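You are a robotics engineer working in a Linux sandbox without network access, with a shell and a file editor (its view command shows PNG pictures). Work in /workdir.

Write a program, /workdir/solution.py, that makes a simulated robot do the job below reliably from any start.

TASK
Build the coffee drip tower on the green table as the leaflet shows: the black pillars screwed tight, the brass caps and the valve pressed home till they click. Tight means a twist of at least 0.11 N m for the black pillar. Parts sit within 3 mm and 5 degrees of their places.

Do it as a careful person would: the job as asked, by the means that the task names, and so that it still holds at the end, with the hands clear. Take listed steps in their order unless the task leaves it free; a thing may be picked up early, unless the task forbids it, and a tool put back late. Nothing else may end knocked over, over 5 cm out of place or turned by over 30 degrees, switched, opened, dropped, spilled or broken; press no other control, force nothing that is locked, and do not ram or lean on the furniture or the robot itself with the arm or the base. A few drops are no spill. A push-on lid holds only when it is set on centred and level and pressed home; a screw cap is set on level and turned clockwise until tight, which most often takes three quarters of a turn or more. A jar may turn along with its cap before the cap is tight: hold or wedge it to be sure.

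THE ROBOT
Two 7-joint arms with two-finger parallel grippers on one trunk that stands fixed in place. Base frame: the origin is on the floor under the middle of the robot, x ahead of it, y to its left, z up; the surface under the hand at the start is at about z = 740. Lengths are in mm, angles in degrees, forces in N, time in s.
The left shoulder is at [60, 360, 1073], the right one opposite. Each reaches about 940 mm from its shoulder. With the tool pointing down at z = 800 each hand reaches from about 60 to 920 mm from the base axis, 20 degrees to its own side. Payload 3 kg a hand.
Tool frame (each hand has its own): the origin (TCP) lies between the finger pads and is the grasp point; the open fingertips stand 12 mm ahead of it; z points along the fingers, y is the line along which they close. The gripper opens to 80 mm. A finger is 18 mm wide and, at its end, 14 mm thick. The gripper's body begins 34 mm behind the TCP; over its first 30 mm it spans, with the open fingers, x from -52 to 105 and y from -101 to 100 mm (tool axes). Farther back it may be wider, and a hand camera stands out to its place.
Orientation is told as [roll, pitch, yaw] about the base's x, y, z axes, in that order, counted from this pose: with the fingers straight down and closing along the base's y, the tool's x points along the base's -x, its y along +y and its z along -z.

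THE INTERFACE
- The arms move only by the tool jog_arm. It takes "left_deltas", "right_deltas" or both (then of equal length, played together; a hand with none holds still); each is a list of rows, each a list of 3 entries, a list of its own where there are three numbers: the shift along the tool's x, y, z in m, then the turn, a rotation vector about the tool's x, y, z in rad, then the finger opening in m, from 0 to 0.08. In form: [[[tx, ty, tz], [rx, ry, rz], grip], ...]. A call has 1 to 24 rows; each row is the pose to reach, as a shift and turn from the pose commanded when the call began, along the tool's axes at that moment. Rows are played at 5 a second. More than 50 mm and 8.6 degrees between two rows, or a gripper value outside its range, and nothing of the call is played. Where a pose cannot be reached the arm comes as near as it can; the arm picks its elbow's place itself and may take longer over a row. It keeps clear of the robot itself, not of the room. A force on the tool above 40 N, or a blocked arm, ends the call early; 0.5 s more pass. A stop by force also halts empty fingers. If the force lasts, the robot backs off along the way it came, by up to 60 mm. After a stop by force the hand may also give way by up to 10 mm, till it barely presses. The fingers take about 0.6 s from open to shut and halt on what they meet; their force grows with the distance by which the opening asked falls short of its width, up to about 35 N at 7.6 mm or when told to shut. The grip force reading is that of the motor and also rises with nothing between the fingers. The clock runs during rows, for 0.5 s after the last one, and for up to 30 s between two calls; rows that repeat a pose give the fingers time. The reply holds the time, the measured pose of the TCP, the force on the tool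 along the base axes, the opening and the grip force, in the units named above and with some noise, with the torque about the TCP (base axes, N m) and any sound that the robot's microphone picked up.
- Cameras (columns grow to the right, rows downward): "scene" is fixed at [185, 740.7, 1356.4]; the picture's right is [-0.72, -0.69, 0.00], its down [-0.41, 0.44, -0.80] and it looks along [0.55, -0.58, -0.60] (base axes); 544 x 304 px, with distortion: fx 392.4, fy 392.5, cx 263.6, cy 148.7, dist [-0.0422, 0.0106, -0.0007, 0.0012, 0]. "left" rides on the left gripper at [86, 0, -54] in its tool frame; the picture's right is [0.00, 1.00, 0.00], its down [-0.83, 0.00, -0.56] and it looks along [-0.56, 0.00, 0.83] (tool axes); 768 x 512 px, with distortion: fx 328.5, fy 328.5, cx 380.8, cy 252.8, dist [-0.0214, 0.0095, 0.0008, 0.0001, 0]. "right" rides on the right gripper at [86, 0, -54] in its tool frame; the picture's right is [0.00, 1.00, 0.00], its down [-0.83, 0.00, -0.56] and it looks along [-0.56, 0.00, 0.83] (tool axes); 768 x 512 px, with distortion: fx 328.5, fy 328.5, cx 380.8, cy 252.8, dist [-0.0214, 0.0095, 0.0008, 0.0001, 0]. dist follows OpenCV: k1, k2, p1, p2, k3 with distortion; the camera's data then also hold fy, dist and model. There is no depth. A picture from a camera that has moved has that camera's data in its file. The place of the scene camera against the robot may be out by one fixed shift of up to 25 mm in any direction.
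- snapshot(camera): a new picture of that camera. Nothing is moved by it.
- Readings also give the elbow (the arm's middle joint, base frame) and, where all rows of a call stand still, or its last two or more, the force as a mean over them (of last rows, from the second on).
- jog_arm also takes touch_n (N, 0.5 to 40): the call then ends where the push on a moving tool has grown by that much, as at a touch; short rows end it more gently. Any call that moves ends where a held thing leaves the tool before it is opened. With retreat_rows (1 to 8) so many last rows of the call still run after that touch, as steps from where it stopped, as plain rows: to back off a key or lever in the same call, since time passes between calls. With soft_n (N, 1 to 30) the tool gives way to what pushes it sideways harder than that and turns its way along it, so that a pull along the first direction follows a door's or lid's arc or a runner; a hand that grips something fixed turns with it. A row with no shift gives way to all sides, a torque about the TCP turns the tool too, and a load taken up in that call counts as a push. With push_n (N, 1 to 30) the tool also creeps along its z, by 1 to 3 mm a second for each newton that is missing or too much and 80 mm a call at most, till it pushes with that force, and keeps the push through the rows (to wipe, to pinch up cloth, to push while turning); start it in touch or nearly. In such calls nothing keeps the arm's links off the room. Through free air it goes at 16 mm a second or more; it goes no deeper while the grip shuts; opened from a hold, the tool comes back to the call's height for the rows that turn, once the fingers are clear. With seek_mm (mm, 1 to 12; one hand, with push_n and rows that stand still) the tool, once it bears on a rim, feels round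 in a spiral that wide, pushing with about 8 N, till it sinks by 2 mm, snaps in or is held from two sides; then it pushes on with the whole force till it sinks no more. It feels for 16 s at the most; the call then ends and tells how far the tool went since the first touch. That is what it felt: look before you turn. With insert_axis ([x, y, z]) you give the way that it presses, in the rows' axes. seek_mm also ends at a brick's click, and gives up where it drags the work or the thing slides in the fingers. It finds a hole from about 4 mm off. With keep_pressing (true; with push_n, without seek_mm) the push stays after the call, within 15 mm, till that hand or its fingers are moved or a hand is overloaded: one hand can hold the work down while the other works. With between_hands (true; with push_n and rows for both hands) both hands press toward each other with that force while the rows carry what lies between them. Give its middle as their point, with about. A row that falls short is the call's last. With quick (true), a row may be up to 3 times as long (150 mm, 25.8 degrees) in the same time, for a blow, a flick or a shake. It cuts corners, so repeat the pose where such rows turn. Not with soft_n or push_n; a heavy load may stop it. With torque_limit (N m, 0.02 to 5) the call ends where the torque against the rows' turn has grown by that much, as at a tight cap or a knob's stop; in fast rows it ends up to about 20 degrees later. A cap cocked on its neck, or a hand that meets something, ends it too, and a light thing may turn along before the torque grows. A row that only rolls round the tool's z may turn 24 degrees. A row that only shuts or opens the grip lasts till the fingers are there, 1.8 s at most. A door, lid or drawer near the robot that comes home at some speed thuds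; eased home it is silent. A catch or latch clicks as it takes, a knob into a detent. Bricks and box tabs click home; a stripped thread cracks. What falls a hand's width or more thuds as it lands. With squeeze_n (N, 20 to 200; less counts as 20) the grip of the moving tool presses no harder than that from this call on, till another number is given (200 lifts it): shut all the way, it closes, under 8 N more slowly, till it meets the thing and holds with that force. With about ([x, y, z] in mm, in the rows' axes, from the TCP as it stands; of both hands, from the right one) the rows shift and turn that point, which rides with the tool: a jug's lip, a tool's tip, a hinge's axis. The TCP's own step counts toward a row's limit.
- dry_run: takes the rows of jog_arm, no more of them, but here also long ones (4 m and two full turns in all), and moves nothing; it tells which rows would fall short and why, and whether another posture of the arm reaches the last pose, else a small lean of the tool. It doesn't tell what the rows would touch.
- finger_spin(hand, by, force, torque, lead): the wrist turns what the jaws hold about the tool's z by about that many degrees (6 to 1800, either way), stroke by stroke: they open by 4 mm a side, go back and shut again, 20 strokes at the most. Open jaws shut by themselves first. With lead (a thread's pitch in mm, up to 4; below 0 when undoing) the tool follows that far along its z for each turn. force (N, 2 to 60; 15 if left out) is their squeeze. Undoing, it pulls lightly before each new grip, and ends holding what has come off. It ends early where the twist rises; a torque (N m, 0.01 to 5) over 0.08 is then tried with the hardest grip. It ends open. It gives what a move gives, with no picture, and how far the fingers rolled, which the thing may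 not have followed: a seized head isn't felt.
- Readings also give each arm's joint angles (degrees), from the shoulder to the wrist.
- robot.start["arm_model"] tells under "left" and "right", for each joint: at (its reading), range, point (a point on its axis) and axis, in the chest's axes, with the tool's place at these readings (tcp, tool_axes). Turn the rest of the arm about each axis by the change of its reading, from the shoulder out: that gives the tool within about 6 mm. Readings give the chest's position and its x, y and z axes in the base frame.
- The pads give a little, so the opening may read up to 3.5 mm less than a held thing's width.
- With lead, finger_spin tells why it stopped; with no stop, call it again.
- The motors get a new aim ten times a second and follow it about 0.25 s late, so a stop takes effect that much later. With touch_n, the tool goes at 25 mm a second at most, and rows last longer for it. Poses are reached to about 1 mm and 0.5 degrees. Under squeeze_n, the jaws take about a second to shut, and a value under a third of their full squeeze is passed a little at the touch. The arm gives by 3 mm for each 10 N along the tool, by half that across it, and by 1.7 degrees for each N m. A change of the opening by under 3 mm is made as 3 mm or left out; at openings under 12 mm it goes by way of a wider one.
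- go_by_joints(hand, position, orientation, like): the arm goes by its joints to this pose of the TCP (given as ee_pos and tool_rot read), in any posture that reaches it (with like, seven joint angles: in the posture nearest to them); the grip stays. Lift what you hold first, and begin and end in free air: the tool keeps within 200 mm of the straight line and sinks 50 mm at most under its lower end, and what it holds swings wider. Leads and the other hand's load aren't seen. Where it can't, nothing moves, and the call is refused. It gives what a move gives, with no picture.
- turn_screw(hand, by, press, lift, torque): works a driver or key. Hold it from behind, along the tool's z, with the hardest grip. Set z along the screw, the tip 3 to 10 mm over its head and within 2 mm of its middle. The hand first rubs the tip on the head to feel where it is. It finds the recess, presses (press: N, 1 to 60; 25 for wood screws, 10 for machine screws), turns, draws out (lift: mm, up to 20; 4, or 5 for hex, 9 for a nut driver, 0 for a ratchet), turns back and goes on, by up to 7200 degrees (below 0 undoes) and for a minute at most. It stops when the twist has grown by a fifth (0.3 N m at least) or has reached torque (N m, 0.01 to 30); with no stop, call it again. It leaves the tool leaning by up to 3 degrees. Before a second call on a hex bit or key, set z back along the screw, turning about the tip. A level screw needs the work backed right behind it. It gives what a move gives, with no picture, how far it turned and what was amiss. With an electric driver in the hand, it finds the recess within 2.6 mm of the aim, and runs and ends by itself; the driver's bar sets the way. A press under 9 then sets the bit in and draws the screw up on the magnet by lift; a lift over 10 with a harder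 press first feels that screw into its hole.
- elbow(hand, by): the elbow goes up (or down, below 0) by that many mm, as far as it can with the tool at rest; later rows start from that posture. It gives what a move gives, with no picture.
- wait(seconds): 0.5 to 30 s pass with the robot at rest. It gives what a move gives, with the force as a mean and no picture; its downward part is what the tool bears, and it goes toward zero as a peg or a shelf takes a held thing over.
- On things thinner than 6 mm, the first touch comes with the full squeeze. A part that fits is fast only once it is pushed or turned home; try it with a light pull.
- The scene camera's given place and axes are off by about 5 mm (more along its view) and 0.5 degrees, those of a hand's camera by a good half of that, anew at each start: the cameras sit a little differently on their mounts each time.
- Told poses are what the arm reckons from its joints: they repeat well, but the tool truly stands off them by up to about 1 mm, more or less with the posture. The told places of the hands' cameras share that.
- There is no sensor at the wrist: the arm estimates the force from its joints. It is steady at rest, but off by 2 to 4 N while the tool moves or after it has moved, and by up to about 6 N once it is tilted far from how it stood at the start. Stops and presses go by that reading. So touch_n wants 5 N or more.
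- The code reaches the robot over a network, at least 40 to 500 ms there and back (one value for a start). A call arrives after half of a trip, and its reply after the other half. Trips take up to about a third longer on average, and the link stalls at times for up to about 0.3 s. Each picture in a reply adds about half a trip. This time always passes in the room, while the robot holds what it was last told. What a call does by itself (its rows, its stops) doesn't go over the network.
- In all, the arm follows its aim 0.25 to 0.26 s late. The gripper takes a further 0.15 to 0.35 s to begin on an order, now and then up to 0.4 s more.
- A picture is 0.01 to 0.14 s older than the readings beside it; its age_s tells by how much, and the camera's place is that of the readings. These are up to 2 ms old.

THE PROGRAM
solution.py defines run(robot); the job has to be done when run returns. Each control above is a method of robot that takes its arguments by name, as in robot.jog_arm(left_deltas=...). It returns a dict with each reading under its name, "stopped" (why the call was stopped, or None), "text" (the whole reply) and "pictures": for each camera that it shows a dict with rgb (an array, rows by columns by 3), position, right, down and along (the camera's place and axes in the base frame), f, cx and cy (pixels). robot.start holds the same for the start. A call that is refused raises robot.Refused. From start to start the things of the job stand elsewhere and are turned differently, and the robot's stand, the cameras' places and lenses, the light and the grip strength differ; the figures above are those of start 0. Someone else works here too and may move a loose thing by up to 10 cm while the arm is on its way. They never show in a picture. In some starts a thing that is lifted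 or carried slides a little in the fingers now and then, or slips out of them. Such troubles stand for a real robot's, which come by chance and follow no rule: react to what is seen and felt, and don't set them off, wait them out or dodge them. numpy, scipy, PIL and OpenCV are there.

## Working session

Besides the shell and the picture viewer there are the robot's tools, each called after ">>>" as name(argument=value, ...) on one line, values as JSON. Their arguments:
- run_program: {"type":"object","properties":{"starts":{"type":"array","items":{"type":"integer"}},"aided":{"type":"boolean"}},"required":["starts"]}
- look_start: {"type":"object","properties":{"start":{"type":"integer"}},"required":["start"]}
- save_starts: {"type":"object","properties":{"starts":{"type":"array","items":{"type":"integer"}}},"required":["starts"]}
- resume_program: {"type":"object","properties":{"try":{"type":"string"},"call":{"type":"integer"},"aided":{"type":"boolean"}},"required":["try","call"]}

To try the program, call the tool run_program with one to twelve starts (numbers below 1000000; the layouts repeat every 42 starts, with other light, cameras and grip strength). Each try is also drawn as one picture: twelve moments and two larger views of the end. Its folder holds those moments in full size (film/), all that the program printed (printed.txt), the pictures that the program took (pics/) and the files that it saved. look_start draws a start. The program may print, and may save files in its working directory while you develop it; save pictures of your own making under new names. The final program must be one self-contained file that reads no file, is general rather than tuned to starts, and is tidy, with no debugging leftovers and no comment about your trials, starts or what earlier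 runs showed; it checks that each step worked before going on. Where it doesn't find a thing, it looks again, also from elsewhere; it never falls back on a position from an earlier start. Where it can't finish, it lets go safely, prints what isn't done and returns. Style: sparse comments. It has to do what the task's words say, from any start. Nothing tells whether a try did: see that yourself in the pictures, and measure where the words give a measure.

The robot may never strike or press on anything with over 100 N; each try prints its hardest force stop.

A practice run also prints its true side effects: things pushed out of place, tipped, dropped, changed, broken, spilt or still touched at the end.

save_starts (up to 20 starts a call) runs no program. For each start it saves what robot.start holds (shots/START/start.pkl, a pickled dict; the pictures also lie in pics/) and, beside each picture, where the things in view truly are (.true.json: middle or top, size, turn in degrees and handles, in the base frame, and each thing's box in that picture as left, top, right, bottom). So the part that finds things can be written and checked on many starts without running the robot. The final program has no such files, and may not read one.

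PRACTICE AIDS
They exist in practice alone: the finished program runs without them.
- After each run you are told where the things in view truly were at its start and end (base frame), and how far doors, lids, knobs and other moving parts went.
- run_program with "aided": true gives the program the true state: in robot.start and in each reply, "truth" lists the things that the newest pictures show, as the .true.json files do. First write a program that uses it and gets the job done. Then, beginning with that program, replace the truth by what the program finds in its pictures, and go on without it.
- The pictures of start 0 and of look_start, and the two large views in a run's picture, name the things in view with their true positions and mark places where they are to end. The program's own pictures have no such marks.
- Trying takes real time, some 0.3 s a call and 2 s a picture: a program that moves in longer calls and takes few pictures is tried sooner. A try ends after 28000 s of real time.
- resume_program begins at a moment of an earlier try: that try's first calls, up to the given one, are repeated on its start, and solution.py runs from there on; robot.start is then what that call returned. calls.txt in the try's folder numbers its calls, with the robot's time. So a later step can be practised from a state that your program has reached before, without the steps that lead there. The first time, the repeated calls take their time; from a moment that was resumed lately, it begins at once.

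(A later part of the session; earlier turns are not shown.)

```bash
cd /workdir; cat src/50_job.py
```

```text
# ---------------------------------------------------------------- the job

REST = {"left": Pose([320, 230, 1120], tool(0)), "right": Pose([320, -230, 1120], tool(0))}
NUDGES = ((0, 0), (-1.2, 0), (1.2, 0), (0, 0), (0, 1.1), (0, -1.1), (-2.4, 0), (2.4, 0), (-1.2, 1.1), (1.2, -1.1), (-1.2, -1.1), (1.2, 1.1))


class Job(Bench):
    def __init__(self, robot):
        super().__init__()
        state = dict(robot.start)
        self.arms = {name: Arm(robot, name, state) for name in HANDS}
        self.lost_near, self.vain_searches = None, 0

    def screen(self, arm, near, without=None):
        return screen_round(self.things(without) + arm.load, near)

    def built(self):
        return outline_of(step for step in self.steps if step.placed)

    def travel(self, arm, goal):
        """Takes the arm there, once the other one has made way."""
        for other in self.arms.values():
            if other is not arm and goal not in (PARK[arm.name], REST[arm.name]) and dist(other.pose.p, PARK[other.name].p) > 30:
                self.travel(other, PARK[other.name])
        room = self.room(self.things())
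        for _ in range(3):
            way = None if arm.contorted else route(room, arm, goal, 22) or route(room, arm, goal, 11)
            if way is None:
                self.untangle(arm, room)
                way = route(room, arm, goal, 22) or route(room, arm, goal, 11)
            if way is None:
                raise Trouble(f"no clear way for the {arm.name} arm")
            stopped = arm.move(*way)
            self.check_grip(arm)
            if not stopped and dist(arm.pose.p, goal.p) < 6 and twist(arm.pose, goal) < 3:
                return arm.raise_elbow()
            if stopped not in (None, SHORT) or dist(arm.pose.p, goal.p) < 30:
                break
            self.failed += [(arm.name, station) for station in way[:-1]]
        raise Trouble(f"the {arm.name} arm did not get there: {stopped or SHORT}")

    def untangle(self, arm, room):
        """Gets the arm back to its parking place; out of a tight spot or an awkward posture it goes up, and then by its joints."""
        way = None if arm.contorted else route(room, arm, PARK[arm.name], 11)
        if way and not arm.move(*way):
            return self.check_grip(arm)
        for _ in range(10):
            if arm.pose.p[2] < 1150:
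                arm.move(arm.pose.shifted(way_out(room, arm, 14)), shift=10, touch_n=12)
        self.check_grip(arm)
        if arm.pose.p[2] > max(pose.p[2] + kind.height for kind, pose in self.things()) + 70 + 110 * bool(arm.part):
            arm.call("go_by_joints", hand=arm.name, position=(PARK[arm.name].p + Z * 80).tolist(), orientation=[0, 0, 0],
                     like=[0, -15, 0, 135, 0, 60, 0])

    def approach(self, arm, pose, rise, back=Z):
        """Goes to that far back from the pose; a pose that can't be got to is not planned again."""
        held = arm.part
        try:
            self.travel(arm, pose.shifted(back * rise))
        except Trouble:
            if arm.part is held:
                self.failed.append((arm.name, pose))
            raise

    def look_from(self, arm, poses):
        """Views from these poses, or from as near to them as there is room and reach for."""
        views, room, arm.opening = [], self.room(self.things()), 80
        for pose in poses:
            options = (within_reach(arm.name, pose.shifted(Z * up)) for up in (0, 50, 100, 150, 200))
            for option in (o for o in options if clearance(room, arm, o) > 25):
                with contextlib.suppress(Trouble):
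                    self.travel(arm, option)
                views.append(arm.look())
                break
        return views

    # ------------------------------------------------------------ looking for things

    def overview(self, arm):
        side, centre = SIDE[arm.name], self.base.p * [1, 1, 0]
        spots = ((-150, 300, -18), (30, 290, -8), (40, 70, -12), (-150, 70, -18))
        return self.look_from(arm, [Pose(centre + [x, side * y, 1030], tool(0, lean)) for x, y, lean in spots])

    def close_ups(self, arm, p, height):
        yaws = [bearing(p - SHOULDER[arm.name]) + SIDE[arm.name] * a for a in (75, 0, -85)]
        return self.look_from(arm, [Pose(p * [1, 1, 0] - heading(yaw) * 35 + Z * height, tool(yaw)) for yaw in yaws])

    def survey(self, start):
        """Finds the base, calibrates both hand cameras on it, and finds the parts."""
        views = [arm.view_in(start) for arm in self.arms.values()]
        base, score = find_base(views, (650, 50), 450)
        for arm, (x, y) in itertools.product(self.arms.values(), ((450, 200), (600, 0))):
            if score < 0.55:
                views += self.look_from(arm, [Pose([x, y * SIDE[arm.name], 1080], tool(0, -10))])
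                base, score = find_base(views, (650, 50), 450)
        if score < 0.4:
            raise Trouble("the base was not found")
        self.base, views = base, []
        for arm in self.arms.values():
            wide = self.overview(arm)
            close = self.close_ups(arm, self.base.p, 915)
            arm.fix, self.base = calibrate(close + wide[2:], self.base)
            for view in wide:
                view.correct(arm.fix)
            views += wide + close
        self.table = Table(views, self.base.p)
        complete = self.take_stock(views, self.base.p, 560, False)
        self.map_clutter(views)
        if not complete:
            complete = any(self.take_stock(*search, False) for search in self.searches())
            self.map_clutter(views)
        if complete:
            self.first_views, self.first_places = views, [(BASE, self.base.p)] + [(part.kind, part.middle) for part in self.loose]

    def searches(self):
        """Sets of views, with the middle and reach of what they cover: round the loss, overall, then piece by piece."""
        def round_about(p):
            arm = min(self.arms.values(), key=lambda a: dist(SHOULDER[a.name], p) + 0.3 * dist(a.pose.p, p))
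            return self.close_ups(arm, p, 930), p, 190

        if self.lost_near is not None:
            yield round_about(self.lost_near)
        yield [view for arm in self.arms.values() for view in self.overview(arm)], self.base.p, 560
        for x, y in ((120, 0), (-150, 0), (0, 200), (0, -200), (150, 300), (150, -300), (-170, 300), (-170, -300)):
            yield round_about(self.base.p + [x, y, 0])

    def refresh(self, views):
        """Finds the tower again, and forgets the parts that are no longer where they were."""
        if sum(view.sees(view.project(self.base(girdle(60, 22)))).mean() for view in views) >= 1.5:
            base, score = follow(views, self.built(), self.base, screen_round(self.things(), self.base.p))
            if score < 0.4:
                base, _ = find_base(views, self.base.p, 130, self.built(), self.base.yaw)
                moved = [(step.kind, base @ step.seat) for step in self.steps if step.placed and base]
                base, score = follow(views, self.built(), base, Screen(moved)) if base else (None, 0)
            self.base = base if score >= 0.4 else self.base
        for part in list(self.loose):
            hidden, (colour, marks, _) = screen_round(self.things(part), part.middle), LOOKS[part.kind]
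            near = [view for view in views if dist(view.cam.p, part.middle) < 380]
            if votes(near, part.pose(marks), colour, hidden)[1].mean() >= 2 and likeness(near, part, hidden) < 0.12:
                self.loose.remove(part)

    def find_in_seat(self, views, step):
        """Looks for a missing part in or just above this step's place."""
        kind, seat = step.kind, self.base @ step.seat
        hidden = screen_round([thing for thing in self.things() if (kind, thing[0]) != (FILTER, GLASS)], seat.p, kind)
        part = find_askew(views, kind, seat, hidden)
        if match(views, kind.plain, part.pose, hidden=hidden)[0] > 0.45 and likeness(views, part, hidden) > 0.2:
            offset = part.pose.p - seat.p
            step.placed = math.hypot(*offset[:2]) < 3 and offset[2] < (3 if step.fast else 9) and angle_between(part.pose.axis, Z) < 5
            if not step.placed:
                self.loose.append(Part(kind, tilted(part.middle, part.pose.axis, kind) if part.lying else part.pose))

    def seek(self, step):
        """Looks for the missing parts until they are found or it has looked everywhere."""
        for views, middle, reach in self.searches():
            self.refresh(views)
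            if self.missing(step.kind) and not step.placed and dist(middle[:2], self.base.p[:2]) < 120:
                self.find_in_seat(views, step)
            if self.take_stock(views, middle, reach, True):
                break
        else:
            self.vain_searches += not step.placed and not self.has(step.kind)
        self.lost_near = None

    def lose(self, part, near):
        if part in self.loose:
            self.loose.remove(part)
        self.lost_near = near

    # ------------------------------------------------------------ taking and placing

    def take(self, arm, part, hold):
        kind, width = part.kind, span(part.kind, hold)
        arm.opening = min(width + kind.slack, 80)
        planned, room = part.pose @ hold.inv(), self.room(self.things(part))
        _, back = way_in(room, arm.name, part, planned, arm.opening)
        self.misses.append(part.middle)
        self.approach(arm, planned, 60, back)
        view, hidden = arm.look(), self.screen(arm, part.pose.p, part)
        half, pitch = (180, 10) if kind is CAP and 45 < part.tilt < 140 else (12, 2) if part.tilt > 8 else (kind.period / 2, 3)
        part.pose, score = locate([view], part.outline, part.pose, 9, np.arange(-half, half + 1, pitch), hidden=hidden)
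        grasp, likely = part.pose @ hold.inv(), likeness([view], part, hidden)
        if likely < 0.33 and score < (0.4 if kind is GLASS else 0.6) or \
                kind is CAP and likeness([view], other_way(view, part, hidden), hidden) > likely + 0.1:
            self.lose(part, part.middle)
            raise Trouble(f"the {kind.name} is not where it was")
        if awkwardness(room, arm.name, grasp, arm.opening, 60, back) == math.inf and \
                (dist(grasp.p, planned.p) > 2.5 or twist(grasp, planned) > 6):
            raise Trouble(f"the {kind.name} has moved")
        if arm.move(grasp.shifted(back * 35)) or arm.move(grasp, shift=5, touch_n=9) or dist(arm.pose.p, grasp.p) > 3:
            self.failed.append((arm.name, grasp))
            arm.move(grasp.shifted(back * 60))
            raise Trouble(f"the fingers did not get to the {kind.name}")
        arm.grip(0)
        if not gripped(kind, hold, arm.gap) or arm.gap > width + 3:
            arm.grip(width + kind.slack)
            arm.move(grasp.shifted(back * 60))
            self.lose(part, part.middle)
            raise Trouble(f"the fingers missed the {kind.name}")
        self.loose.remove(part)
        self.misses = [p for p in self.misses if dist(p, part.middle) > 50]
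        arm.part, arm.hold = part, centred(kind, arm.pose.inv() @ part.pose, hold)
        out = way_out(room, arm, 5) if part.tilt > 8 else Z * 60
        arm.move(arm.pose.shifted(out / 3), shift=6)
        arm.move(arm.pose.shifted(out * 2 / 3), shift=12 if part.lying else 40)
        self.check_grip(arm)

    def shove(self, part):
        self.misses = []
        hand, start, end = self.shoving(part)
        arm = self.arms[hand]
        arm.opening = 0
        self.approach(arm, start, 50)
        if arm.move(start, shift=4, touch_n=8):
            self.failed.append((hand, start))
        else:
            arm.move(end, shift=2.5, touch_n=10)
            arm.move(arm.pose.shifted(unit(start.p - end.p) * 4))
        arm.lift(60, shift=10)
        self.lose(part, part.middle + (end.p - start.p) * 0.7)

    def check_grip(self, arm):
        if arm.part and not gripped(arm.part.kind, arm.hold, arm.gap):
            part, arm.part, arm.hold = arm.part, None, None
            self.lose(part, arm.pose.p)
            raise Trouble(f"the {part.kind.name} slipped out")

    def check_hold(self, arm, view):
        """Measures how the part sits in the fingers."""
        self.check_grip(arm)
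        hold, score = fit_hold(view, arm.part, arm.hold)
        if score > 0.3:
            arm.hold = hold

    def check_tower(self, arm, view, step):
        """Finds the tower again and gives the step's place."""
        hidden, sidelong = self.screen(arm, self.base.p), view.cam.R[2, 2] > -0.3
        base, score = sight_sidelong(view, self.built(), self.base, hidden) if sidelong else follow([view], self.built(), self.base, hidden)
        if score < 0.33:
            self.lost_near = self.base.p
            raise Trouble("the tower is not where it was")
        if not sidelong:
            self.base = base
        found = refine([view], outline_of(step.guides), lambda x: base @ upright([x[0], x[1], 0], x[2]),
                       (0.4, 0.4, 0.15 if step.kind is RING else 1e-3), hidden, (2.5, 1.5, 1.5))
        return found @ step.seat

    def insert(self, arm, step, end):
        """Lowers the held part into its place, turned as in end."""
        kind, spin = step.kind, upright(np.zeros(3), round((end.yaw - self.base.yaw) / 5) * 5)
        planned = end @ arm.hold.inv()
        self.approach(arm, planned, step.rise)
        for ahead, aside in NUDGES:
            view = arm.look()
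            self.check_hold(arm, view)
            goal = self.check_tower(arm, view, step) @ spin @ arm.hold.inv()
            goal = goal.shifted(np.cross(Z, goal.R[:, 1]) * -ahead + goal.R[:, 1] * aside)
            if twist(goal, planned) > 12 + abs(wrap(end.yaw - (self.base @ spin).yaw)):
                raise Trouble(f"the {kind.name} has tipped in the fingers")
            arm.move(Pose([*goal.p[:2], arm.pose.p[2]], goal.R))
            self.check_grip(arm)
            touched = arm.move(goal.shifted(Z * (step.entry + 4)), shift=5, touch_n=8) or \
                arm.move(goal.shifted(Z * -10), shift=1.3, touch_n=6)
            short = arm.pose.p[2] - goal.p[2]
            if not gripped(kind, arm.hold, arm.gap):
                arm.grip(kind.width + kind.leave)
                self.let_go(arm, step.rise - short)
                self.lost_near = self.base.p
                raise Trouble(f"the {kind.name} slipped out")
            if touched and short < {BLACK: 6.5, BEECH: 7, CAP: 6, VALVE: 7, CARAFE: 3}.get(kind, 4):
                return
            arm.lift(step.rise - short, shift=10)
        self.failed.append((arm.name, planned))
        raise Trouble(f"the {kind.name} does not go into its place")

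    def let_go(self, arm, rise):
        arm.grip(max(arm.gap + 3, span(arm.part.kind, arm.hold) + arm.part.kind.leave))
        arm.part = arm.hold = None
        arm.lift(25, shift=8)
        arm.lift(max(rise - 25, 10))

    def set_down(self, arm, end):
        part = arm.part
        self.approach(arm, end @ arm.hold.inv(), 50)
        if end.axis[2] > 0.7:
            self.check_hold(arm, arm.look())
        goal = end @ arm.hold.inv()
        arm.move(goal.shifted(Z * 40))
        touched = arm.move(goal.shifted(Z * 5), shift=5, touch_n=8) or arm.move(goal.shifted(Z * -26), shift=1.3, touch_n=6)
        self.check_grip(arm)
        short = arm.pose.p[2] - goal.p[2]
        if not touched or short > 9:
            self.failed.append((arm.name, goal))
            arm.move(goal.shifted(Z * 55), shift=10)
            raise Trouble(f"the {part.kind.name} did not come down on the table")
        self.let_go(arm, 55)
        if short < -6:
            return self.lose(part, end.p)
        if dist(end.p, part.pose.p) > 1:
            part = Part(part.kind, upright([*end.p[:2], TABLE], end.yaw) if end.axis[2] > 0.7 else end)
        self.loose.append(part)

    def put_away(self, arm):
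        """Sets the held part down on a free spot or where it came from; failing that, just as it hangs in the fingers."""
        part, room = arm.part, self.room(self.things())
        spots = [upright(spot, yaw) for spot in self.free_spots(room, part, True) for yaw in range(0, 360, 30)]
        hanging = Pose(np.zeros(3), DOWN) @ arm.hold
        hanging = hanging.shifted(Z * max(14, -hanging(part.kind.skin)[:, 2].min()))
        for ends in ([spot @ part.at_origin for spot in spots] + alike(part.pose, 360 if part.lying else 60), [spot @ hanging for spot in spots]):
            cost, end = easiest(room, arm.name, ends, arm.hold, span(part.kind, arm.hold) + 8, 50)
            if cost < math.inf:
                return self.set_down(arm, end)
        raise Trouble(f"no place to put the {part.kind.name} down")

    # ------------------------------------------------------------ making fast

    def screw(self, arm):
        """Turns the pillar between the fingers till the twist is well above what is asked."""
        for angle in (1000, 460, 60, 60, 300):
            if "torque asked" in arm.call("finger_spin", hand=arm.name, by=angle, force=25, torque=0.14, lead=1.0)["text"]:
                arm.call("finger_spin", hand=arm.name, by=14, force=25, torque=0.25, lead=1.0)
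                return True
        return False

    def press(self, arm, forces):
        """Presses straight down with one force after the other till it clicks."""
        for force in forces:
            if not arm.clicked:
                arm.lift(-36, shift=1.5, touch_n=force)

    def fasten(self, step):
        """Goes back to a part that sits in its place, to screw it tight or to press it home with shut fingers."""
        kind, seat = step.kind, self.base @ step.seat
        hold, gap = (hold_on(BLACK, 0), 36) if kind is BLACK else (Pose(Z * (kind.height + 14), DOWN).inv(), 0)
        room = self.room([(other, pose) for other, pose in self.things() if dist(pose.p, seat.p) > 1])
        cost, pose, arm = min(((*easiest(room, name, alike(seat, 0), hold, gap, 50), arm) for name, arm in self.arms.items()), key=first)
        if cost == math.inf:
            raise Trouble(f"no way to get at the {kind.name}")
        arm.opening, arm.clicked = gap, False
        self.approach(arm, pose @ hold.inv(), 50)
        blocked = arm.lift(-50 if kind is BLACK else -62, shift=3, touch_n=7)
        if kind is BLACK:
            step.fast = not blocked and self.screw(arm)
        else:
            self.press(arm, (28, 35))
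        arm.opening = arm.gap
        arm.lift(55, shift=10)
        step.fast |= arm.clicked and kind is not BLACK
        self.check_seat(arm, step)
        if not step.fast:
            raise Trouble(f"the {kind.name} is not fast")

    def check_seat(self, arm, step):
        """Makes sure that the part is seen in its place, and gives how far off the middle; also follows the tower."""
        view, kind = arm.look(), step.kind
        if view.tool.axis[2] < -0.8:
            base, score = follow([view], self.built(), self.base, screen_round(self.things(), self.base.p))
            self.base = base if score > 0.4 else self.base
        seat = self.base @ step.seat
        others = [(other, pose) for other, pose in self.things() if dist(pose.p, seat.p) > 1 and (kind, other) != (FILTER, GLASS)]
        seat = seat if step.fast else seat.shifted(Z * 2.5)
        pose, score = locate([view], BLACK.plain if kind is BLACK else kind.outline, seat, 6, hidden=screen_round(others, seat.p))
        step.placed = score > 0.4 and np.linalg.norm(np.cross(pose.p - seat.p, unit(seat.p - view.cam.p))) < 4
        if not step.placed:
            self.lost_near = seat.p
            raise Trouble(f"the {kind.name} is not seen in its place")
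        return pose.p - seat.p

    def centre(self, arm, step, grasp, offset):
        """Takes hold of a part that has play in its place again, and slides it to the middle."""
        above, opening = arm.pose, arm.opening
        if not arm.move(grasp, shift=5, touch_n=7):
            arm.grip(0)
            arm.move(arm.pose.shifted(-unit(offset) * min(np.linalg.norm(offset), 2.5)))
            arm.grip(opening)
        arm.lift(25, shift=8)
        arm.move(above)
        self.check_seat(arm, step)

    def bring(self, step):
        """Makes one transfer toward this step."""
        transfer, final = self.plan(step)
        arm, transfer.part.pose = self.arms[transfer.hand], transfer.start
        self.take(arm, transfer.part, transfer.hold)
        if not final:
            return self.set_down(arm, transfer.end)
        arm.clicked = False
        self.insert(arm, step, transfer.end)
        if step.kind is BLACK:
            if math.hypot(*arm.hold.inv().p[:2]) > 1.2 or angle_between(arm.hold.axis, -Z) > 1.5:
                pillar = arm.pose @ arm.hold
                arm.grip(34)
                arm.move(upright(pillar.p, pillar.yaw) @ transfer.hold.inv(), shift=2)
            step.fast = self.screw(arm)
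        elif step.kind is CAP:
            self.press(arm, (30,))
        grasp = arm.pose
        self.let_go(arm, {CARAFE: 130, CAP: 40}.get(step.kind, 55))
        step.placed, step.fast = True, step.fast or arm.clicked and step.kind is not BLACK
        offset = self.check_seat(arm, step)
        if step.kind not in (*RODS, RING, CAP) and np.linalg.norm(offset) > 1.1:
            self.centre(arm, step, grasp, offset)

    def advance(self, step):
        for arm in self.arms.values():
            self.check_grip(arm)
            if arm.part:
                self.put_away(arm)
        if self.lost_near is not None or not step.placed and not self.has(step.kind):
            self.seek(step)
        if self.stubborn():
            self.shove(self.stubborn())
        elif not step.placed:
            self.bring(step)
        elif not step.fast:
            self.fasten(step)

    def do(self, step):
        """Keeps at a step through setbacks; a part that only won't click doesn't hold up the rest."""
        setbacks, self.vain_searches = [], 0
        for _ in range(60):
            if step.done or step.placed and step.kind is not BLACK and sum(setbacks) > 2:
                return
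            try:
                self.advance(step)
            except Trouble as trouble:
                print(f"Setback: {trouble}.")
                setbacks.append(step.placed)
                if len(setbacks) > 20 or self.vain_searches > 2:
                    break
        raise Trouble(f"gave up on the {step.kind.name}")

    def wind_up(self):
        """Sets down whatever is held and takes the hands clear."""
        for arm in self.arms.values():
            for _ in range(3):
                with contextlib.suppress(Trouble):
                    self.check_grip(arm)
                    if arm.part:
                        self.put_away(arm)
            with contextlib.suppress(Trouble):
                if arm.part:
                    arm.lift(TABLE - arm.pose.p[2], shift=5, touch_n=7)
                    self.let_go(arm, 80)
                self.travel(arm, PARK[arm.name])
        for arm in self.arms.values():
            with contextlib.suppress(Trouble):
                self.travel(arm, REST[arm.name])


def run(robot):
    job = Job(robot)
    try:
        job.survey(robot.start)
        for step in job.steps:
            job.do(step)
    except Trouble as trouble:
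        print(f"Stopped: {trouble}.")
    job.wind_up()
    undone = [step.kind.name + (" (in place but not fast)" if step.placed else "") for step in job.steps if not step.done]
    print("Not done: " + ", ".join(undone) if undone else "The drip tower is built.")
```

```bash
cd /workdir; sed -n 1,70p runs/059_start148/log.txt | cut -c1-260
```

```text
  stock 14 True [('walnut ring', [689.0, 200.0, 745.0], 0, 0.81), ('walnut ring', [531.0, 188.0, 745.0], 0, 0.76), ('black pillar', [589.0, -177.0, 814.0], 0, 0.85), ('black pillar', [583.0, -122.0, 814.0], 0, 0.76), ('black pillar', [595.0, -232.0, 814.0], 0,
== checkpoint 00 clock 45.4 wall 210
PLAN tank cover right cost 7.7 pick [711.5  29.4 748.6] 15/-0 stage [400.  130.6 740. ] 90/-0 16.7s
  likeness 0.81 [711.5  30.2 748.6] T[712.0, 29.0, 748.0] tilt 0 d001
  took: moved [0.  0.8 0. ] gap 55.0 hold [-0.2  0.  -0.9] [0. 0. 0.]
    [jog_arm right 89s] stopped in row 6 (right hand): the held thing left the tool; the commanded pose is now the measured one z 862.2 F [ 0.6  0.7 -1.1] gap 0.0
  travel failed the tank cover slipped out [651.2  -5.8 862.2] [400.  130.4 802.6] [ -0.2  -0.1 -59.4] [21.2, 39.4, 11.5, 93.6, -10.0, 48.1, 6.2] model [513.  31.   0.  35.] [ 196.3 -163.4 1295.4] [299.0, -250.0, 1266.0]
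!! TROUBLE the tank cover slipped out
SEEK [651.2  -5.8 862.2]
  refresh 3 base [0.  0.2] 0.0 forgot []
  stock 3 False []
  refresh 8 base [ 0.2 -0.3] 0.0 forgot []
  stock 8 False []
  elbow right crook 182 off 75 -> 62 [ 0.1 -0.3  0. ]
  elbow right crook 151 off 83 -> 49 [ 0.4 -0.3 -0.1]
  refresh 3 base [-0. -0.] -0.0 forgot []
  stock 3 True [('tank cover', [587.0, 14.0, 772.0], 0, 0.39, 'T[665.0, -10.0, 762.0] tilt 48')]
PLAN tank cover left cost 12.8 pick [586.7  13.7 771.6] -45/-10 stage [400.  -49.6 740. ] -30/-10 19.1s
  likeness 0.45 [579.   17.3 771.6] T[665.0, -10.0, 762.0] tilt 48 d002
    [jog_arm left 202s] touch z 782.2 F [-0.4  0.3  1.8] gap 72.0
!! TROUBLE the fingers did not get to the tank cover
PLAN black pillar left cost 2.9 pick [ 583.1 -122.5  813.6] -54/-0 put -30/-0 1.5s
  elbow left crook 175 off 73 -> 16 [ 0.  -0.2  0.8]
  likeness 0.87 [ 582.7 -123.6  813.6] T[583.0, -123.0, 814.0] tilt 0 d003
  took: moved [-0.4 -1.2  0. ] gap 18.7 hold [1.  0.  0.2] [0. 0. 0.]
  hold [-0.2 -0.2 -0.2] [ 0.   0.1 -0. ] score 0.85 gap 18.7 [638.2   9.6 870.9] tilt 0.2 T[639.0, 10.0, 871.0] tilt 0 d004
  tower [580.1   9.3] -0.0 guides [-0. -0.] 0.0 score 0.87 0.87 d005
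    [jog_arm left 224s] touch z 864.1 F [-0.1  0.9  1.1] gap 18.7
  inserted: short 4.1
    [finger_spin left 287s] fingers rolled: 1000.0 | strokes: 7 z 860.3 F [-0.6  0.8 -0.2] gap 29.8
    [finger_spin left 325s] fingers rolled: 418.0 | strokes: 5 | stopped: the twist at the wrist rose to the torque asked for z 859.5 F [ 0.5  0.1 -0.4] gap 29.8
    [finger_spin left 337s] fingers rolled: 1.0 | strokes: 2 | stopped: the twist at the wrist rose to the torque asked for z 859.1 F [-0.7  0.1  0.1] gap 29.8
  seat 0.82 [-0.5 -0.3] base [580.6  11.7] -3.6 T[639.0, 8.0, 825.0] tilt 0 d006
== checkpoint 01 clock 341.1 wall 719
PLAN tank cover right cost 13.8 pick [579.   17.3 771.6] 135/-10 stage [400.  -48.3 740. ] 30/-10 10.3s
  likeness 0.48 [586.9   8.3 771.6] T[664.0, -14.0, 762.0] tilt 49 d007
!! TROUBLE the tank cover has moved
PLAN black pillar right cost 3.2 pick [ 594.7 -231.7  813.6] 68/-0 put 11/-0 1.7s
  likeness 0.86 [ 593.8 -231.2  813.6] T[595.0, -232.0, 814.0] tilt 0 d008
  took: moved [-0.9  0.5  0. ] gap 18.7 hold [ 0.3  0.  -0.1] [0. 0. 0.]
  hold [-1.5  0.7  1. ] [0.6 1.  0.2] score 0.82 gap 18.7 [555.4  64.5 869. ] tilt 1.0 T[554.0, 63.0, 870.0] tilt 0 d009
  tower [581.5  12.9] -3.6 guides [-0. -0.] -0.0 score 0.83 0.87 d010
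    [jog_arm right 390s] touch z 864.1 F [1.5 0.7 0.2] gap 18.7
  inserted: short 3.3
    [finger_spin right 455s] fingers rolled: 1000.0 | strokes: 7 z 859.6 F [ 0.9  1.3 -1.9] gap 29.8
    [finger_spin right 501s] fingers rolled: 414.0 | strokes: 5 | stopped: the twist at the wrist rose to the torque asked for z 858.6 F [-0.4 -0.4 -2.2] gap 29.8
    [finger_spin right 514s] fingers rolled: 1.0 | strokes: 2 | stopped: the twist at the wrist rose to the torque asked for z 858.6 F [-0.1  0.  -2. ] gap 29.8
  seat 0.82 [-0.2  0.6] base [578.   13.2] -5.8 T[554.0, 65.0, 825.0] tilt 0 d011
== checkpoint 02 clock 517.6 wall 947
PLAN tank cover left cost 14.9 pick [586.9   8.3 771.6] -120/-20 stage [400.  -46.8 740. ] -15/-20 11.1s
  elbow left crook 225 off 97 -> 55 [-0.1 -0.3  0.5]
  likeness 0.52 [583.9  16.7 771.6] T[664.0, -14.0, 762.0] tilt 48 d012
!! TROUBLE the tank cover has moved
!! TROUBLE no way to shift the tank cover
PLAN black pillar right cost 2.6 pick [ 588.9 -177.2  813.6] 6/-0 put 39/-0 0.6s
  likeness 0.84 [ 588.9 -176.7  813.6] T[589.0, -178.0, 814.0] tilt 0 d013
  took: moved [-0.   0.5  0. ] gap 19.2 hold [0.2 0.  0.1] [0. 0. 0.]
    [jog_arm right 561s] stopped in row 1 (right hand): the held thing left the tool; the commanded pose is now the measured one z 909.1 F [ 1.5 -1.4 -1.9] gap 0.0
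  travel failed the black pillar slipped out [ 588.2 -173.6  909.1] [544.2 -33.7 906.1] [  0.    0.2 -31.9] [12.1, 15.1, 7.4, 125.0, -3.0, 39.8, 14.2] model [497.  42.   0.   5.] [ 208.8 -259.7 1345.9] [216.0, -316.1, 1357.0]
!! TROUBLE the black pillar slipped out
SEEK [ 588.2 -173.6  909.1]
  refresh 3 base [ 0.1 -0.4] 0.1 forgot []
  stock 3 False [('black pillar', [587.0, -158.0, 814.0], 0, 0.72, 'T[587.0, -159.0, 814.0] tilt 0')]
  refresh 8 base [-0.  -0.3] 0.1 forgot []
  stock 8 False []
  elbow right crook 151 off 90 -> 20 [0.2 0.3 0.2]
  refresh 3 base [0.1 0.2] 0.1 forgot []
  stock 3 True [('tank cover', [597.0, -6.0, 794.0], 103, 0.41, 'T[664.0, -14.0, 762.0] tilt 48')]
PLAN black pillar right cost 2.2 pick [ 586.8 -158.3  813.6] 1/-0 put 39/-0 1.2s
  likeness 0.85 [ 587.5 -158.1  813.6] T[587.0, -159.0, 814.0] tilt 0 d014
```

```bash
cd /workdir; cat src/45_bench.py
```

```text
# ---------------------------------------------------------------- what stands where, and how to move it

class Step:
    """A part's place on the base; it engages over the last entry mm, guided by the parts of these steps."""

    def __init__(self, kind, z, entry, guides, post=None):
        self.kind, self.entry, self.guides = kind, entry, guides
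        self.seat = upright([*((0, 0) if post is None else POSTS[post]), z])
        self.rise = {CARAFE: 130, FILTER: 80, VALVE: 90, CAP: 25}.get(kind, entry + 35)
        self.placed, self.fast = kind is BASE, kind not in (BLACK, CAP, VALVE)

    @property
    def done(self):
        return self.placed and self.fast


def leaflet():
    base = Step(BASE, 0, 0, [])
    black = [Step(BLACK, 23, 11, [base], k) for k in range(3)]
    carafe = Step(CARAFE, 23, 6, [base] + black)
    low = Step(RING, 123, 24, black)
    glass = Step(GLASS, 115, 18, [low])
    inside = [Step(FILTER, 119, 9, [glass]), Step(SPREADER, 176.5, 7, [glass])]
    beech = [Step(BEECH, 133, 14, [low, black[k]], k) for k in range(3)]
    high = Step(RING, 233, 19, beech)
    caps = [Step(CAP, 243, 9, [beech[k]], k) for k in range(3)]
    tank = Step(TANK, 225, 18, [high])
    valve = Step(VALVE, 216, 12, [tank])
    return [base, *black, carafe, low, glass, *inside, *beech, high, *caps, tank, valve, Step(COVER, 296, 38, [tank, valve])]


def outline_of(steps):
    outline = Outline()
    for step in steps:
        outline.join(BLACK.plain if step.kind is BLACK else step.kind.outline, step.seat)
    return outline


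def fitting_holds(part):
    """The holds in which the part can go upright into its place, each with a cost."""
    kind = part.kind
    if part.lying and kind is CAP:
        return [(hold_lying(part, lean, 0, 15), (lean + 40) / 5) for lean in (-40, -34, -28)]
    if part.lying:
        slants = [(hold, cost, angle_between(hold.axis, -Z)) for hold, cost in carrying_holds(part)]
        return [(hold, cost / 2 + slant / 15) for hold, cost, slant in slants
                if slant < (56 if kind is VALVE else 66) and hold.inv().p[2] > kind.height / 2]
    leans = (0,) if kind in (BLACK, FILTER) else (0, 6, 12, -10, 20, -20, 28, -30, -38)
    return [(hold_on(kind, lean, side), (lean / 15) ** 2) for lean in leans for side in ((1, -1) if kind is RING else (0,))]


def carrying_holds(part):
    """The holds in which the part can be moved on the table."""
    kind, leans = part.kind, (0, 10, -10, 20, -20, 28, -28, 35, -35, 42, -42, 49, -49)
    if part.lying and kind is CAP and abs(part.tilt - 100) < 15:
        return [(hold_lying(part, lean, yaw, 15 if lean <= -28 and yaw == 0 else 10, aside),
                 (lean / 15) ** 2 + (1 + 3 * abs(heading(yaw)[1])) * (yaw % 180 > 0) + abs(aside) / 2)
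                for lean in leans for yaw in range(0, 360, 15) for aside in (0, 4, -4)]
    if part.lying:
        places = {VALVE: (105, 60, 42, 27, 11), FILTER: (46, 1), CARAFE: (58,), GLASS: (54, 44), TANK: (64, 52), CAP: (8,), SPREADER: (12,), COVER: (12,)}
        places = (24,) if part.upturned and kind in (GLASS, TANK) else places.get(kind, (84, 72, 55, 35, 15))
        holds = [(hold_lying(part, lean, yaw, along, above=above), (lean / 25) ** 2 + (places[0] - along) / (5 if kind is FILTER else 20) + above)
                 for lean in leans[5 * part.upturned:] for yaw in (0, 180) for along in places
                 for above in {BLACK: (0, 6), BEECH: (0, 6, 12), FILTER: (0, 2, 4)}.get(kind, (0,))]
        return [(hold, cost) for hold, cost in holds if fits_hand(kind, hold)]
    disc = ((7, 0), (7, 9), (7, 16))
    grips = {FILTER: ((3, 0), (10, 8)), SPREADER: disc, COVER: disc}.get(kind, ((0, 0),))
    return [(hold_on(kind, lean, side, deeper, short), (lean / 15) ** 2 + (short / 5) ** 2) for lean in leans
            for side in ((1, -1) if kind is RING else (0,)) for deeper, short in grips if abs(lean) > 25 or not short]


def easiest(room, hand, poses, hold, gap, rise):
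    back = hold.inv()
    return min(((awkwardness(room, hand, pose @ back, gap, rise), pose) for pose in poses), key=first, default=(math.inf, None))


Transfer = collections.namedtuple("Transfer", "cost hand part hold start end")
NO_TRANSFER = Transfer(math.inf, None, None, None, None, None)


def by_cost(transfers):
    return sorted((transfer for transfer in transfers if transfer.cost < math.inf), key=lambda transfer: transfer.cost)


def cheapest(transfers):
    return (by_cost(transfers) + [NO_TRANSFER])[0]


def with_pick(room, part, transfers, spare=0.0):
    """Adds to each transfer how to take the part; keeps those that cost at most spare more than the best."""
    starts = [part.pose] if part.lying and not part.upturned else alike(part.pose, part.kind.period)
    found, least = [], math.inf
    for transfer in by_cost(transfers):
        if transfer.cost < least + spare:
            back, gap = transfer.hold.inv(), span(part.kind, transfer.hold) + part.kind.slack
            cost, start = min(((way_in(room, transfer.hand, part, pose @ back, gap)[0], pose) for pose in starts), key=first)
            found.append(transfer._replace(cost=transfer.cost + cost, part=part, start=start))
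            least = min(least, found[-1].cost)
    return [transfer for transfer in by_cost(found) if transfer.cost <= least + spare]


def with_put(room, transfer, ends, gap, rise):
    cost, end = easiest(room, transfer.hand, ends, transfer.hold, gap, rise)
    return transfer._replace(cost=transfer.cost + cost, end=end)


def either_hand(part, holds):
    return [Transfer(cost, hand, part, hold, None, None) for hand in HANDS for hold, cost in holds]


def picks(room, part, spare=0.0, holds=carrying_holds):
    return with_pick(room, part, either_hand(part, holds(part)), spare)


def toppled(part):
    return part.lying and part.kind not in (CAP, VALVE)


class Bench:
    def __init__(self):
        self.steps = leaflet()
        self.base = self.table = None
        self.loose, self.failed, self.misses = [], [], []
        self.clutter = np.zeros((0, 3))
        self.first_views, self.first_places = [], []

    def tower(self, before=None):
        """The parts of the tower as it is, or as it will be when that step is due."""
        built = [step for step in self.steps if step.placed] if before is None else self.steps[:self.steps.index(before)]
        return [(step.kind, self.base @ step.seat) for step in built if self.base]

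    def things(self, without=None, before=None):
        return self.tower(before) + [(part.kind, part.pose) for part in self.loose if part is not without]

    def room(self, things):
        return Room(np.vstack([self.clutter] + [pose(kind.skin) for kind, pose in things]), self.failed)

    def has(self, kind):
        return any(part.kind is kind for part in self.loose)

    def missing(self, kind):
        return sum(step.kind is kind and not step.placed for step in self.steps) - sum(part.kind is kind for part in self.loose)

    def possible(self, part):
        """Whether a part has room there, and is not some look-alike that has been there all along."""
        things, (colour, marks, _) = self.things(), LOOKS[part.kind]
        if pierced(part, self.room(things).points) or any(overlap(part, *thing) for thing in things):
            return False
        if not self.first_views or any(kind is part.kind and dist(p, part.middle) < 25 for kind, p in self.first_places):
            return True
        foreign = not self.table.at(self.table.bare, part.pose(marks)).all() and \
            all(dist(p[:2], part.middle[:2]) > 100 for _, p in self.first_places)
        return likeness(self.first_views, part) < 0.28 and not (foreign and share_of(self.first_views, part.pose(marks), colour).mean() > 0.4)

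    def take_stock(self, views, middle, reach, dropped):
        """Looks for the missing parts in these views; tells whether all are known now."""
        spots, ledges = self.table.spots(middle, reach, 2.5), None
        if dropped:
            spots = spots[~self.table.at(self.table.taken, spots)]
            plates = cKDTree(self.clutter).query(spots + Z * 12, distance_upper_bound=11)[0] < 11
            ledges = [spots[plates] + Z * 12, spots[np.linalg.norm(spots - self.base.p, axis=1) < BASE.radius] + Z * 23]
        for kind in LOOKS:
            if self.missing(kind) > 0:
                self.loose += find_parts(views, kind, spots, self.missing(kind), self.things(), self.possible, ledges)
        return not any(self.missing(kind) for kind in LOOKS)

    def map_clutter(self, views):
        rack = find_rack(views, self.loose)
        self.clutter = self.table.clutter(self.things())
        if rack:
            outside = (abs(rack.inv()(self.clutter)[:, :2] - RACK_MIDDLE) > RACK_SIZE / 2 + 20).any(1)
            self.clutter = np.vstack([self.clutter[outside], rack(rack_skin())])

    def free_spots(self, room, part, many):
        """Bare places near the robot with most room round them."""
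        spots = self.table.spots((550, self.base.p[1]), 420, 30)
        spots = spots[(abs(spots[:, 0] - 560) < 165) & self.table.at(self.table.bare, spots) & (self.table.at(self.table.leeway, spots) > 70)]
        gaps = np.array([np.hypot(*(room.points[:, :2] - p[:2]).T).min() for p in spots])
        merit = 200 + np.minimum(gaps, 120) - 0.1 * np.hypot(*(spots - [520, 0, 0])[:, :2].T) \
            + 0.3 * np.minimum(np.hypot(*(spots - self.base.p)[:, :2].T), 260)
        return peaks(spots, merit * (gaps > 25 + (part.kind.height / 2 if part.lying else part.kind.radius)), *((55, 24) if many else (100, 6)))

    def ways_in(self, step, part, room):
        kind, ways = step.kind, either_hand(part, fitting_holds(part))
        seats = alike((self.base @ step.seat).shifted(Z * 22 * (kind is FILTER)), 120 if kind is RING else 0)
        return ways if toppled(part) else [with_put(room, way, seats, kind.width + kind.leave, step.rise) for way in ways]

    def direct(self, step, part):
        room = self.room(self.things(part))
        return NO_TRANSFER if toppled(part) else cheapest(with_pick(room, part, self.ways_in(step, part, room)))

    def shifting(self, step, part, holds, rest, many=False):
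        """A transfer to a spot where the part rests as rest does at the origin, and from where it can be taken on."""
        now, then, kind = self.room(self.things(part)), self.room(self.things(part, step)), part.kind
        taken, model = picks(now, part, 8, holds)[:24], Part(kind, rest, 0)
        rests = [Part(kind, upright(spot, yaw) @ rest) for spot in self.free_spots(then, model, many)
                 for yaw in (range(0, 360, 30) if model.lying else (0,))]
        ways = by_cost(self.ways_in(step, model, then))[:30] if taken else []
        best = NO_TRANSFER
        for onward in by_cost(cheapest(with_pick(then, rest, ways)) for rest in rests):
            ends = [onward.part.pose] if model.lying else alike(onward.part.pose, 120 if kind is RING else 0)
            if kind is FILTER and part.lying and not model.lying:
                ends = [end @ Pose(Z * 8, turn(Y * tip)) for end in ends for tip in (26, -26)]
            for transfer in taken:
                if transfer.cost + onward.cost + 1 < best.cost:
                    transfer = transfer._replace(cost=transfer.cost + onward.cost)
                    best = cheapest([best, with_put(now, transfer, ends, span(kind, transfer.hold) + 8, 50)])
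        return best if best.part or many or not taken else self.shifting(step, part, holds, rest, True)

    def staging(self, step, part):
        """A transfer to a better spot on the table; a toppled part is stood up there if it can be."""
        raised = self.shifting(step, part, fitting_holds, upright(np.zeros(3))) if toppled(part) else NO_TRANSFER
        return raised if raised.cost < 30 else cheapest([raised, self.shifting(step, part, carrying_holds, part.at_origin)])

    def last_step(self, kind):
        return [step for step in self.steps if step.kind is kind][-1]

    def unblocking(self, part):
        """A transfer that clears another loose part out of the way to this one."""
        for way in picks(self.room(self.tower()), part, 3)[:1]:
            grasp, gap = way.start @ way.hold.inv(), span(part.kind, way.hold) + part.kind.slack
            costs = [(awkwardness(Room(other.skin), way.hand, grasp, gap, 60), other) for other in self.loose if other is not part]
            for cost, other in sorted(costs, key=first, reverse=True):
                if cost > min(c for c, _ in costs) + 3:
                    transfer = self.staging(self.last_step(other.kind), other)
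                    if transfer.part:
                        return transfer
        return NO_TRANSFER

    def walled_in(self, part, after):
        """Whether the part has to be moved before this step, because the step makes it much harder to take."""
        due = self.last_step(part.kind)
        if self.steps.index(due) <= self.steps.index(after):
            return False
        if part.ease is None:
            part.ease = [cheapest(picks(self.room(self.tower(step)), part)).cost for step in (None, due)]
        now, later = part.ease
        if later <= now + 3:
            return False
        return cheapest(picks(self.room(self.tower(self.steps[self.steps.index(after) + 1])), part)).cost > now + 2

    def stubborn(self):
        """A low or tipped part that the fingers have failed to take again and again."""
        for part in self.loose:
            if (part.kind.height < 25 or part.tilt > 8) and sum(dist(part.middle, p) < 35 for p in self.misses) >= 3:
                return part
        return None

    def shoving(self, part):
        """The hand, and where its shut fingers begin and end, to push the part toward open table."""
        room, others, skin = self.room(self.things()), self.room(self.things(part)), part.skin - part.middle
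        obstacles, options = cKDTree(others.points), []
        inward = np.clip(part.middle, [470, -280, 0], [720, 280, 2000]) - part.middle
        for way in range(0, 360, 15):
            ahead = heading(way)
            gaps = [min(obstacles.query(part.skin + ahead * s)[0].min(), 25) for s in (10, 20, 30)]
            if min(gaps) < 3 or self.table.at(self.table.leeway, part.middle + ahead * 60) < 40:
                continue
            behind = part.middle + ahead * ((skin[abs(skin @ np.cross(Z, ahead)) < 14] @ ahead).min() - 17)
            for hand, yaw, lean in itertools.product(HANDS, (0, 180), (0, 25, -25)):
                for up in np.arange(-3, skin[:, 2].max() - 4, 2):
                    start = Pose(behind + Z * (up + toe(lean)), tool(way + yaw, lean))
                    cost = awkwardness(room, hand, start, 0, 50) + awkwardness(others, hand, start.shifted(ahead * 38), 0, 50)
                    if cost < math.inf:
                        options.append((cost / 4 + abs(lean) / 5 - sum(gaps) / 3 - 15 * unit(inward) @ ahead, hand, start, start.shifted(ahead * 38)))
                        break
        if not options:
            self.loose.remove(part)
            raise Trouble(f"no way to shift the {part.kind.name}")
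        return min(options, key=first)[1:]

    def aside(self, step, part):
        transfer = self.staging(step, part)
        return transfer if transfer.part else self.unblocking(part)

    def plan(self, step):
        """The next transfer toward this step, and whether it ends in the step's place."""
        for part in sorted(self.loose, key=toppled, reverse=True):
            if toppled(part) or part.kind is CAP and part.floor > TABLE + 5 or self.walled_in(part, step):
                transfer = self.aside(step if part.kind is step.kind else self.last_step(part.kind), part)
                if transfer.part:
                    return transfer, False
        parts = [part for part in self.loose if part.kind is step.kind]
        direct = cheapest(self.direct(step, part) for part in parts)
        staged = cheapest(self.staging(step, part) for part in parts) if direct.cost > 14 else NO_TRANSFER
        if direct.cost < staged.cost + 3:
            return direct, True
        for transfer in itertools.chain([staged], map(self.unblocking, parts)):
            if transfer.part:
                return transfer, False
        self.misses += [part.middle for part in parts] * 3
        raise Trouble(f"no way to take and place the {step.kind.name}" if parts else f"the {step.kind.name} was not found")
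```

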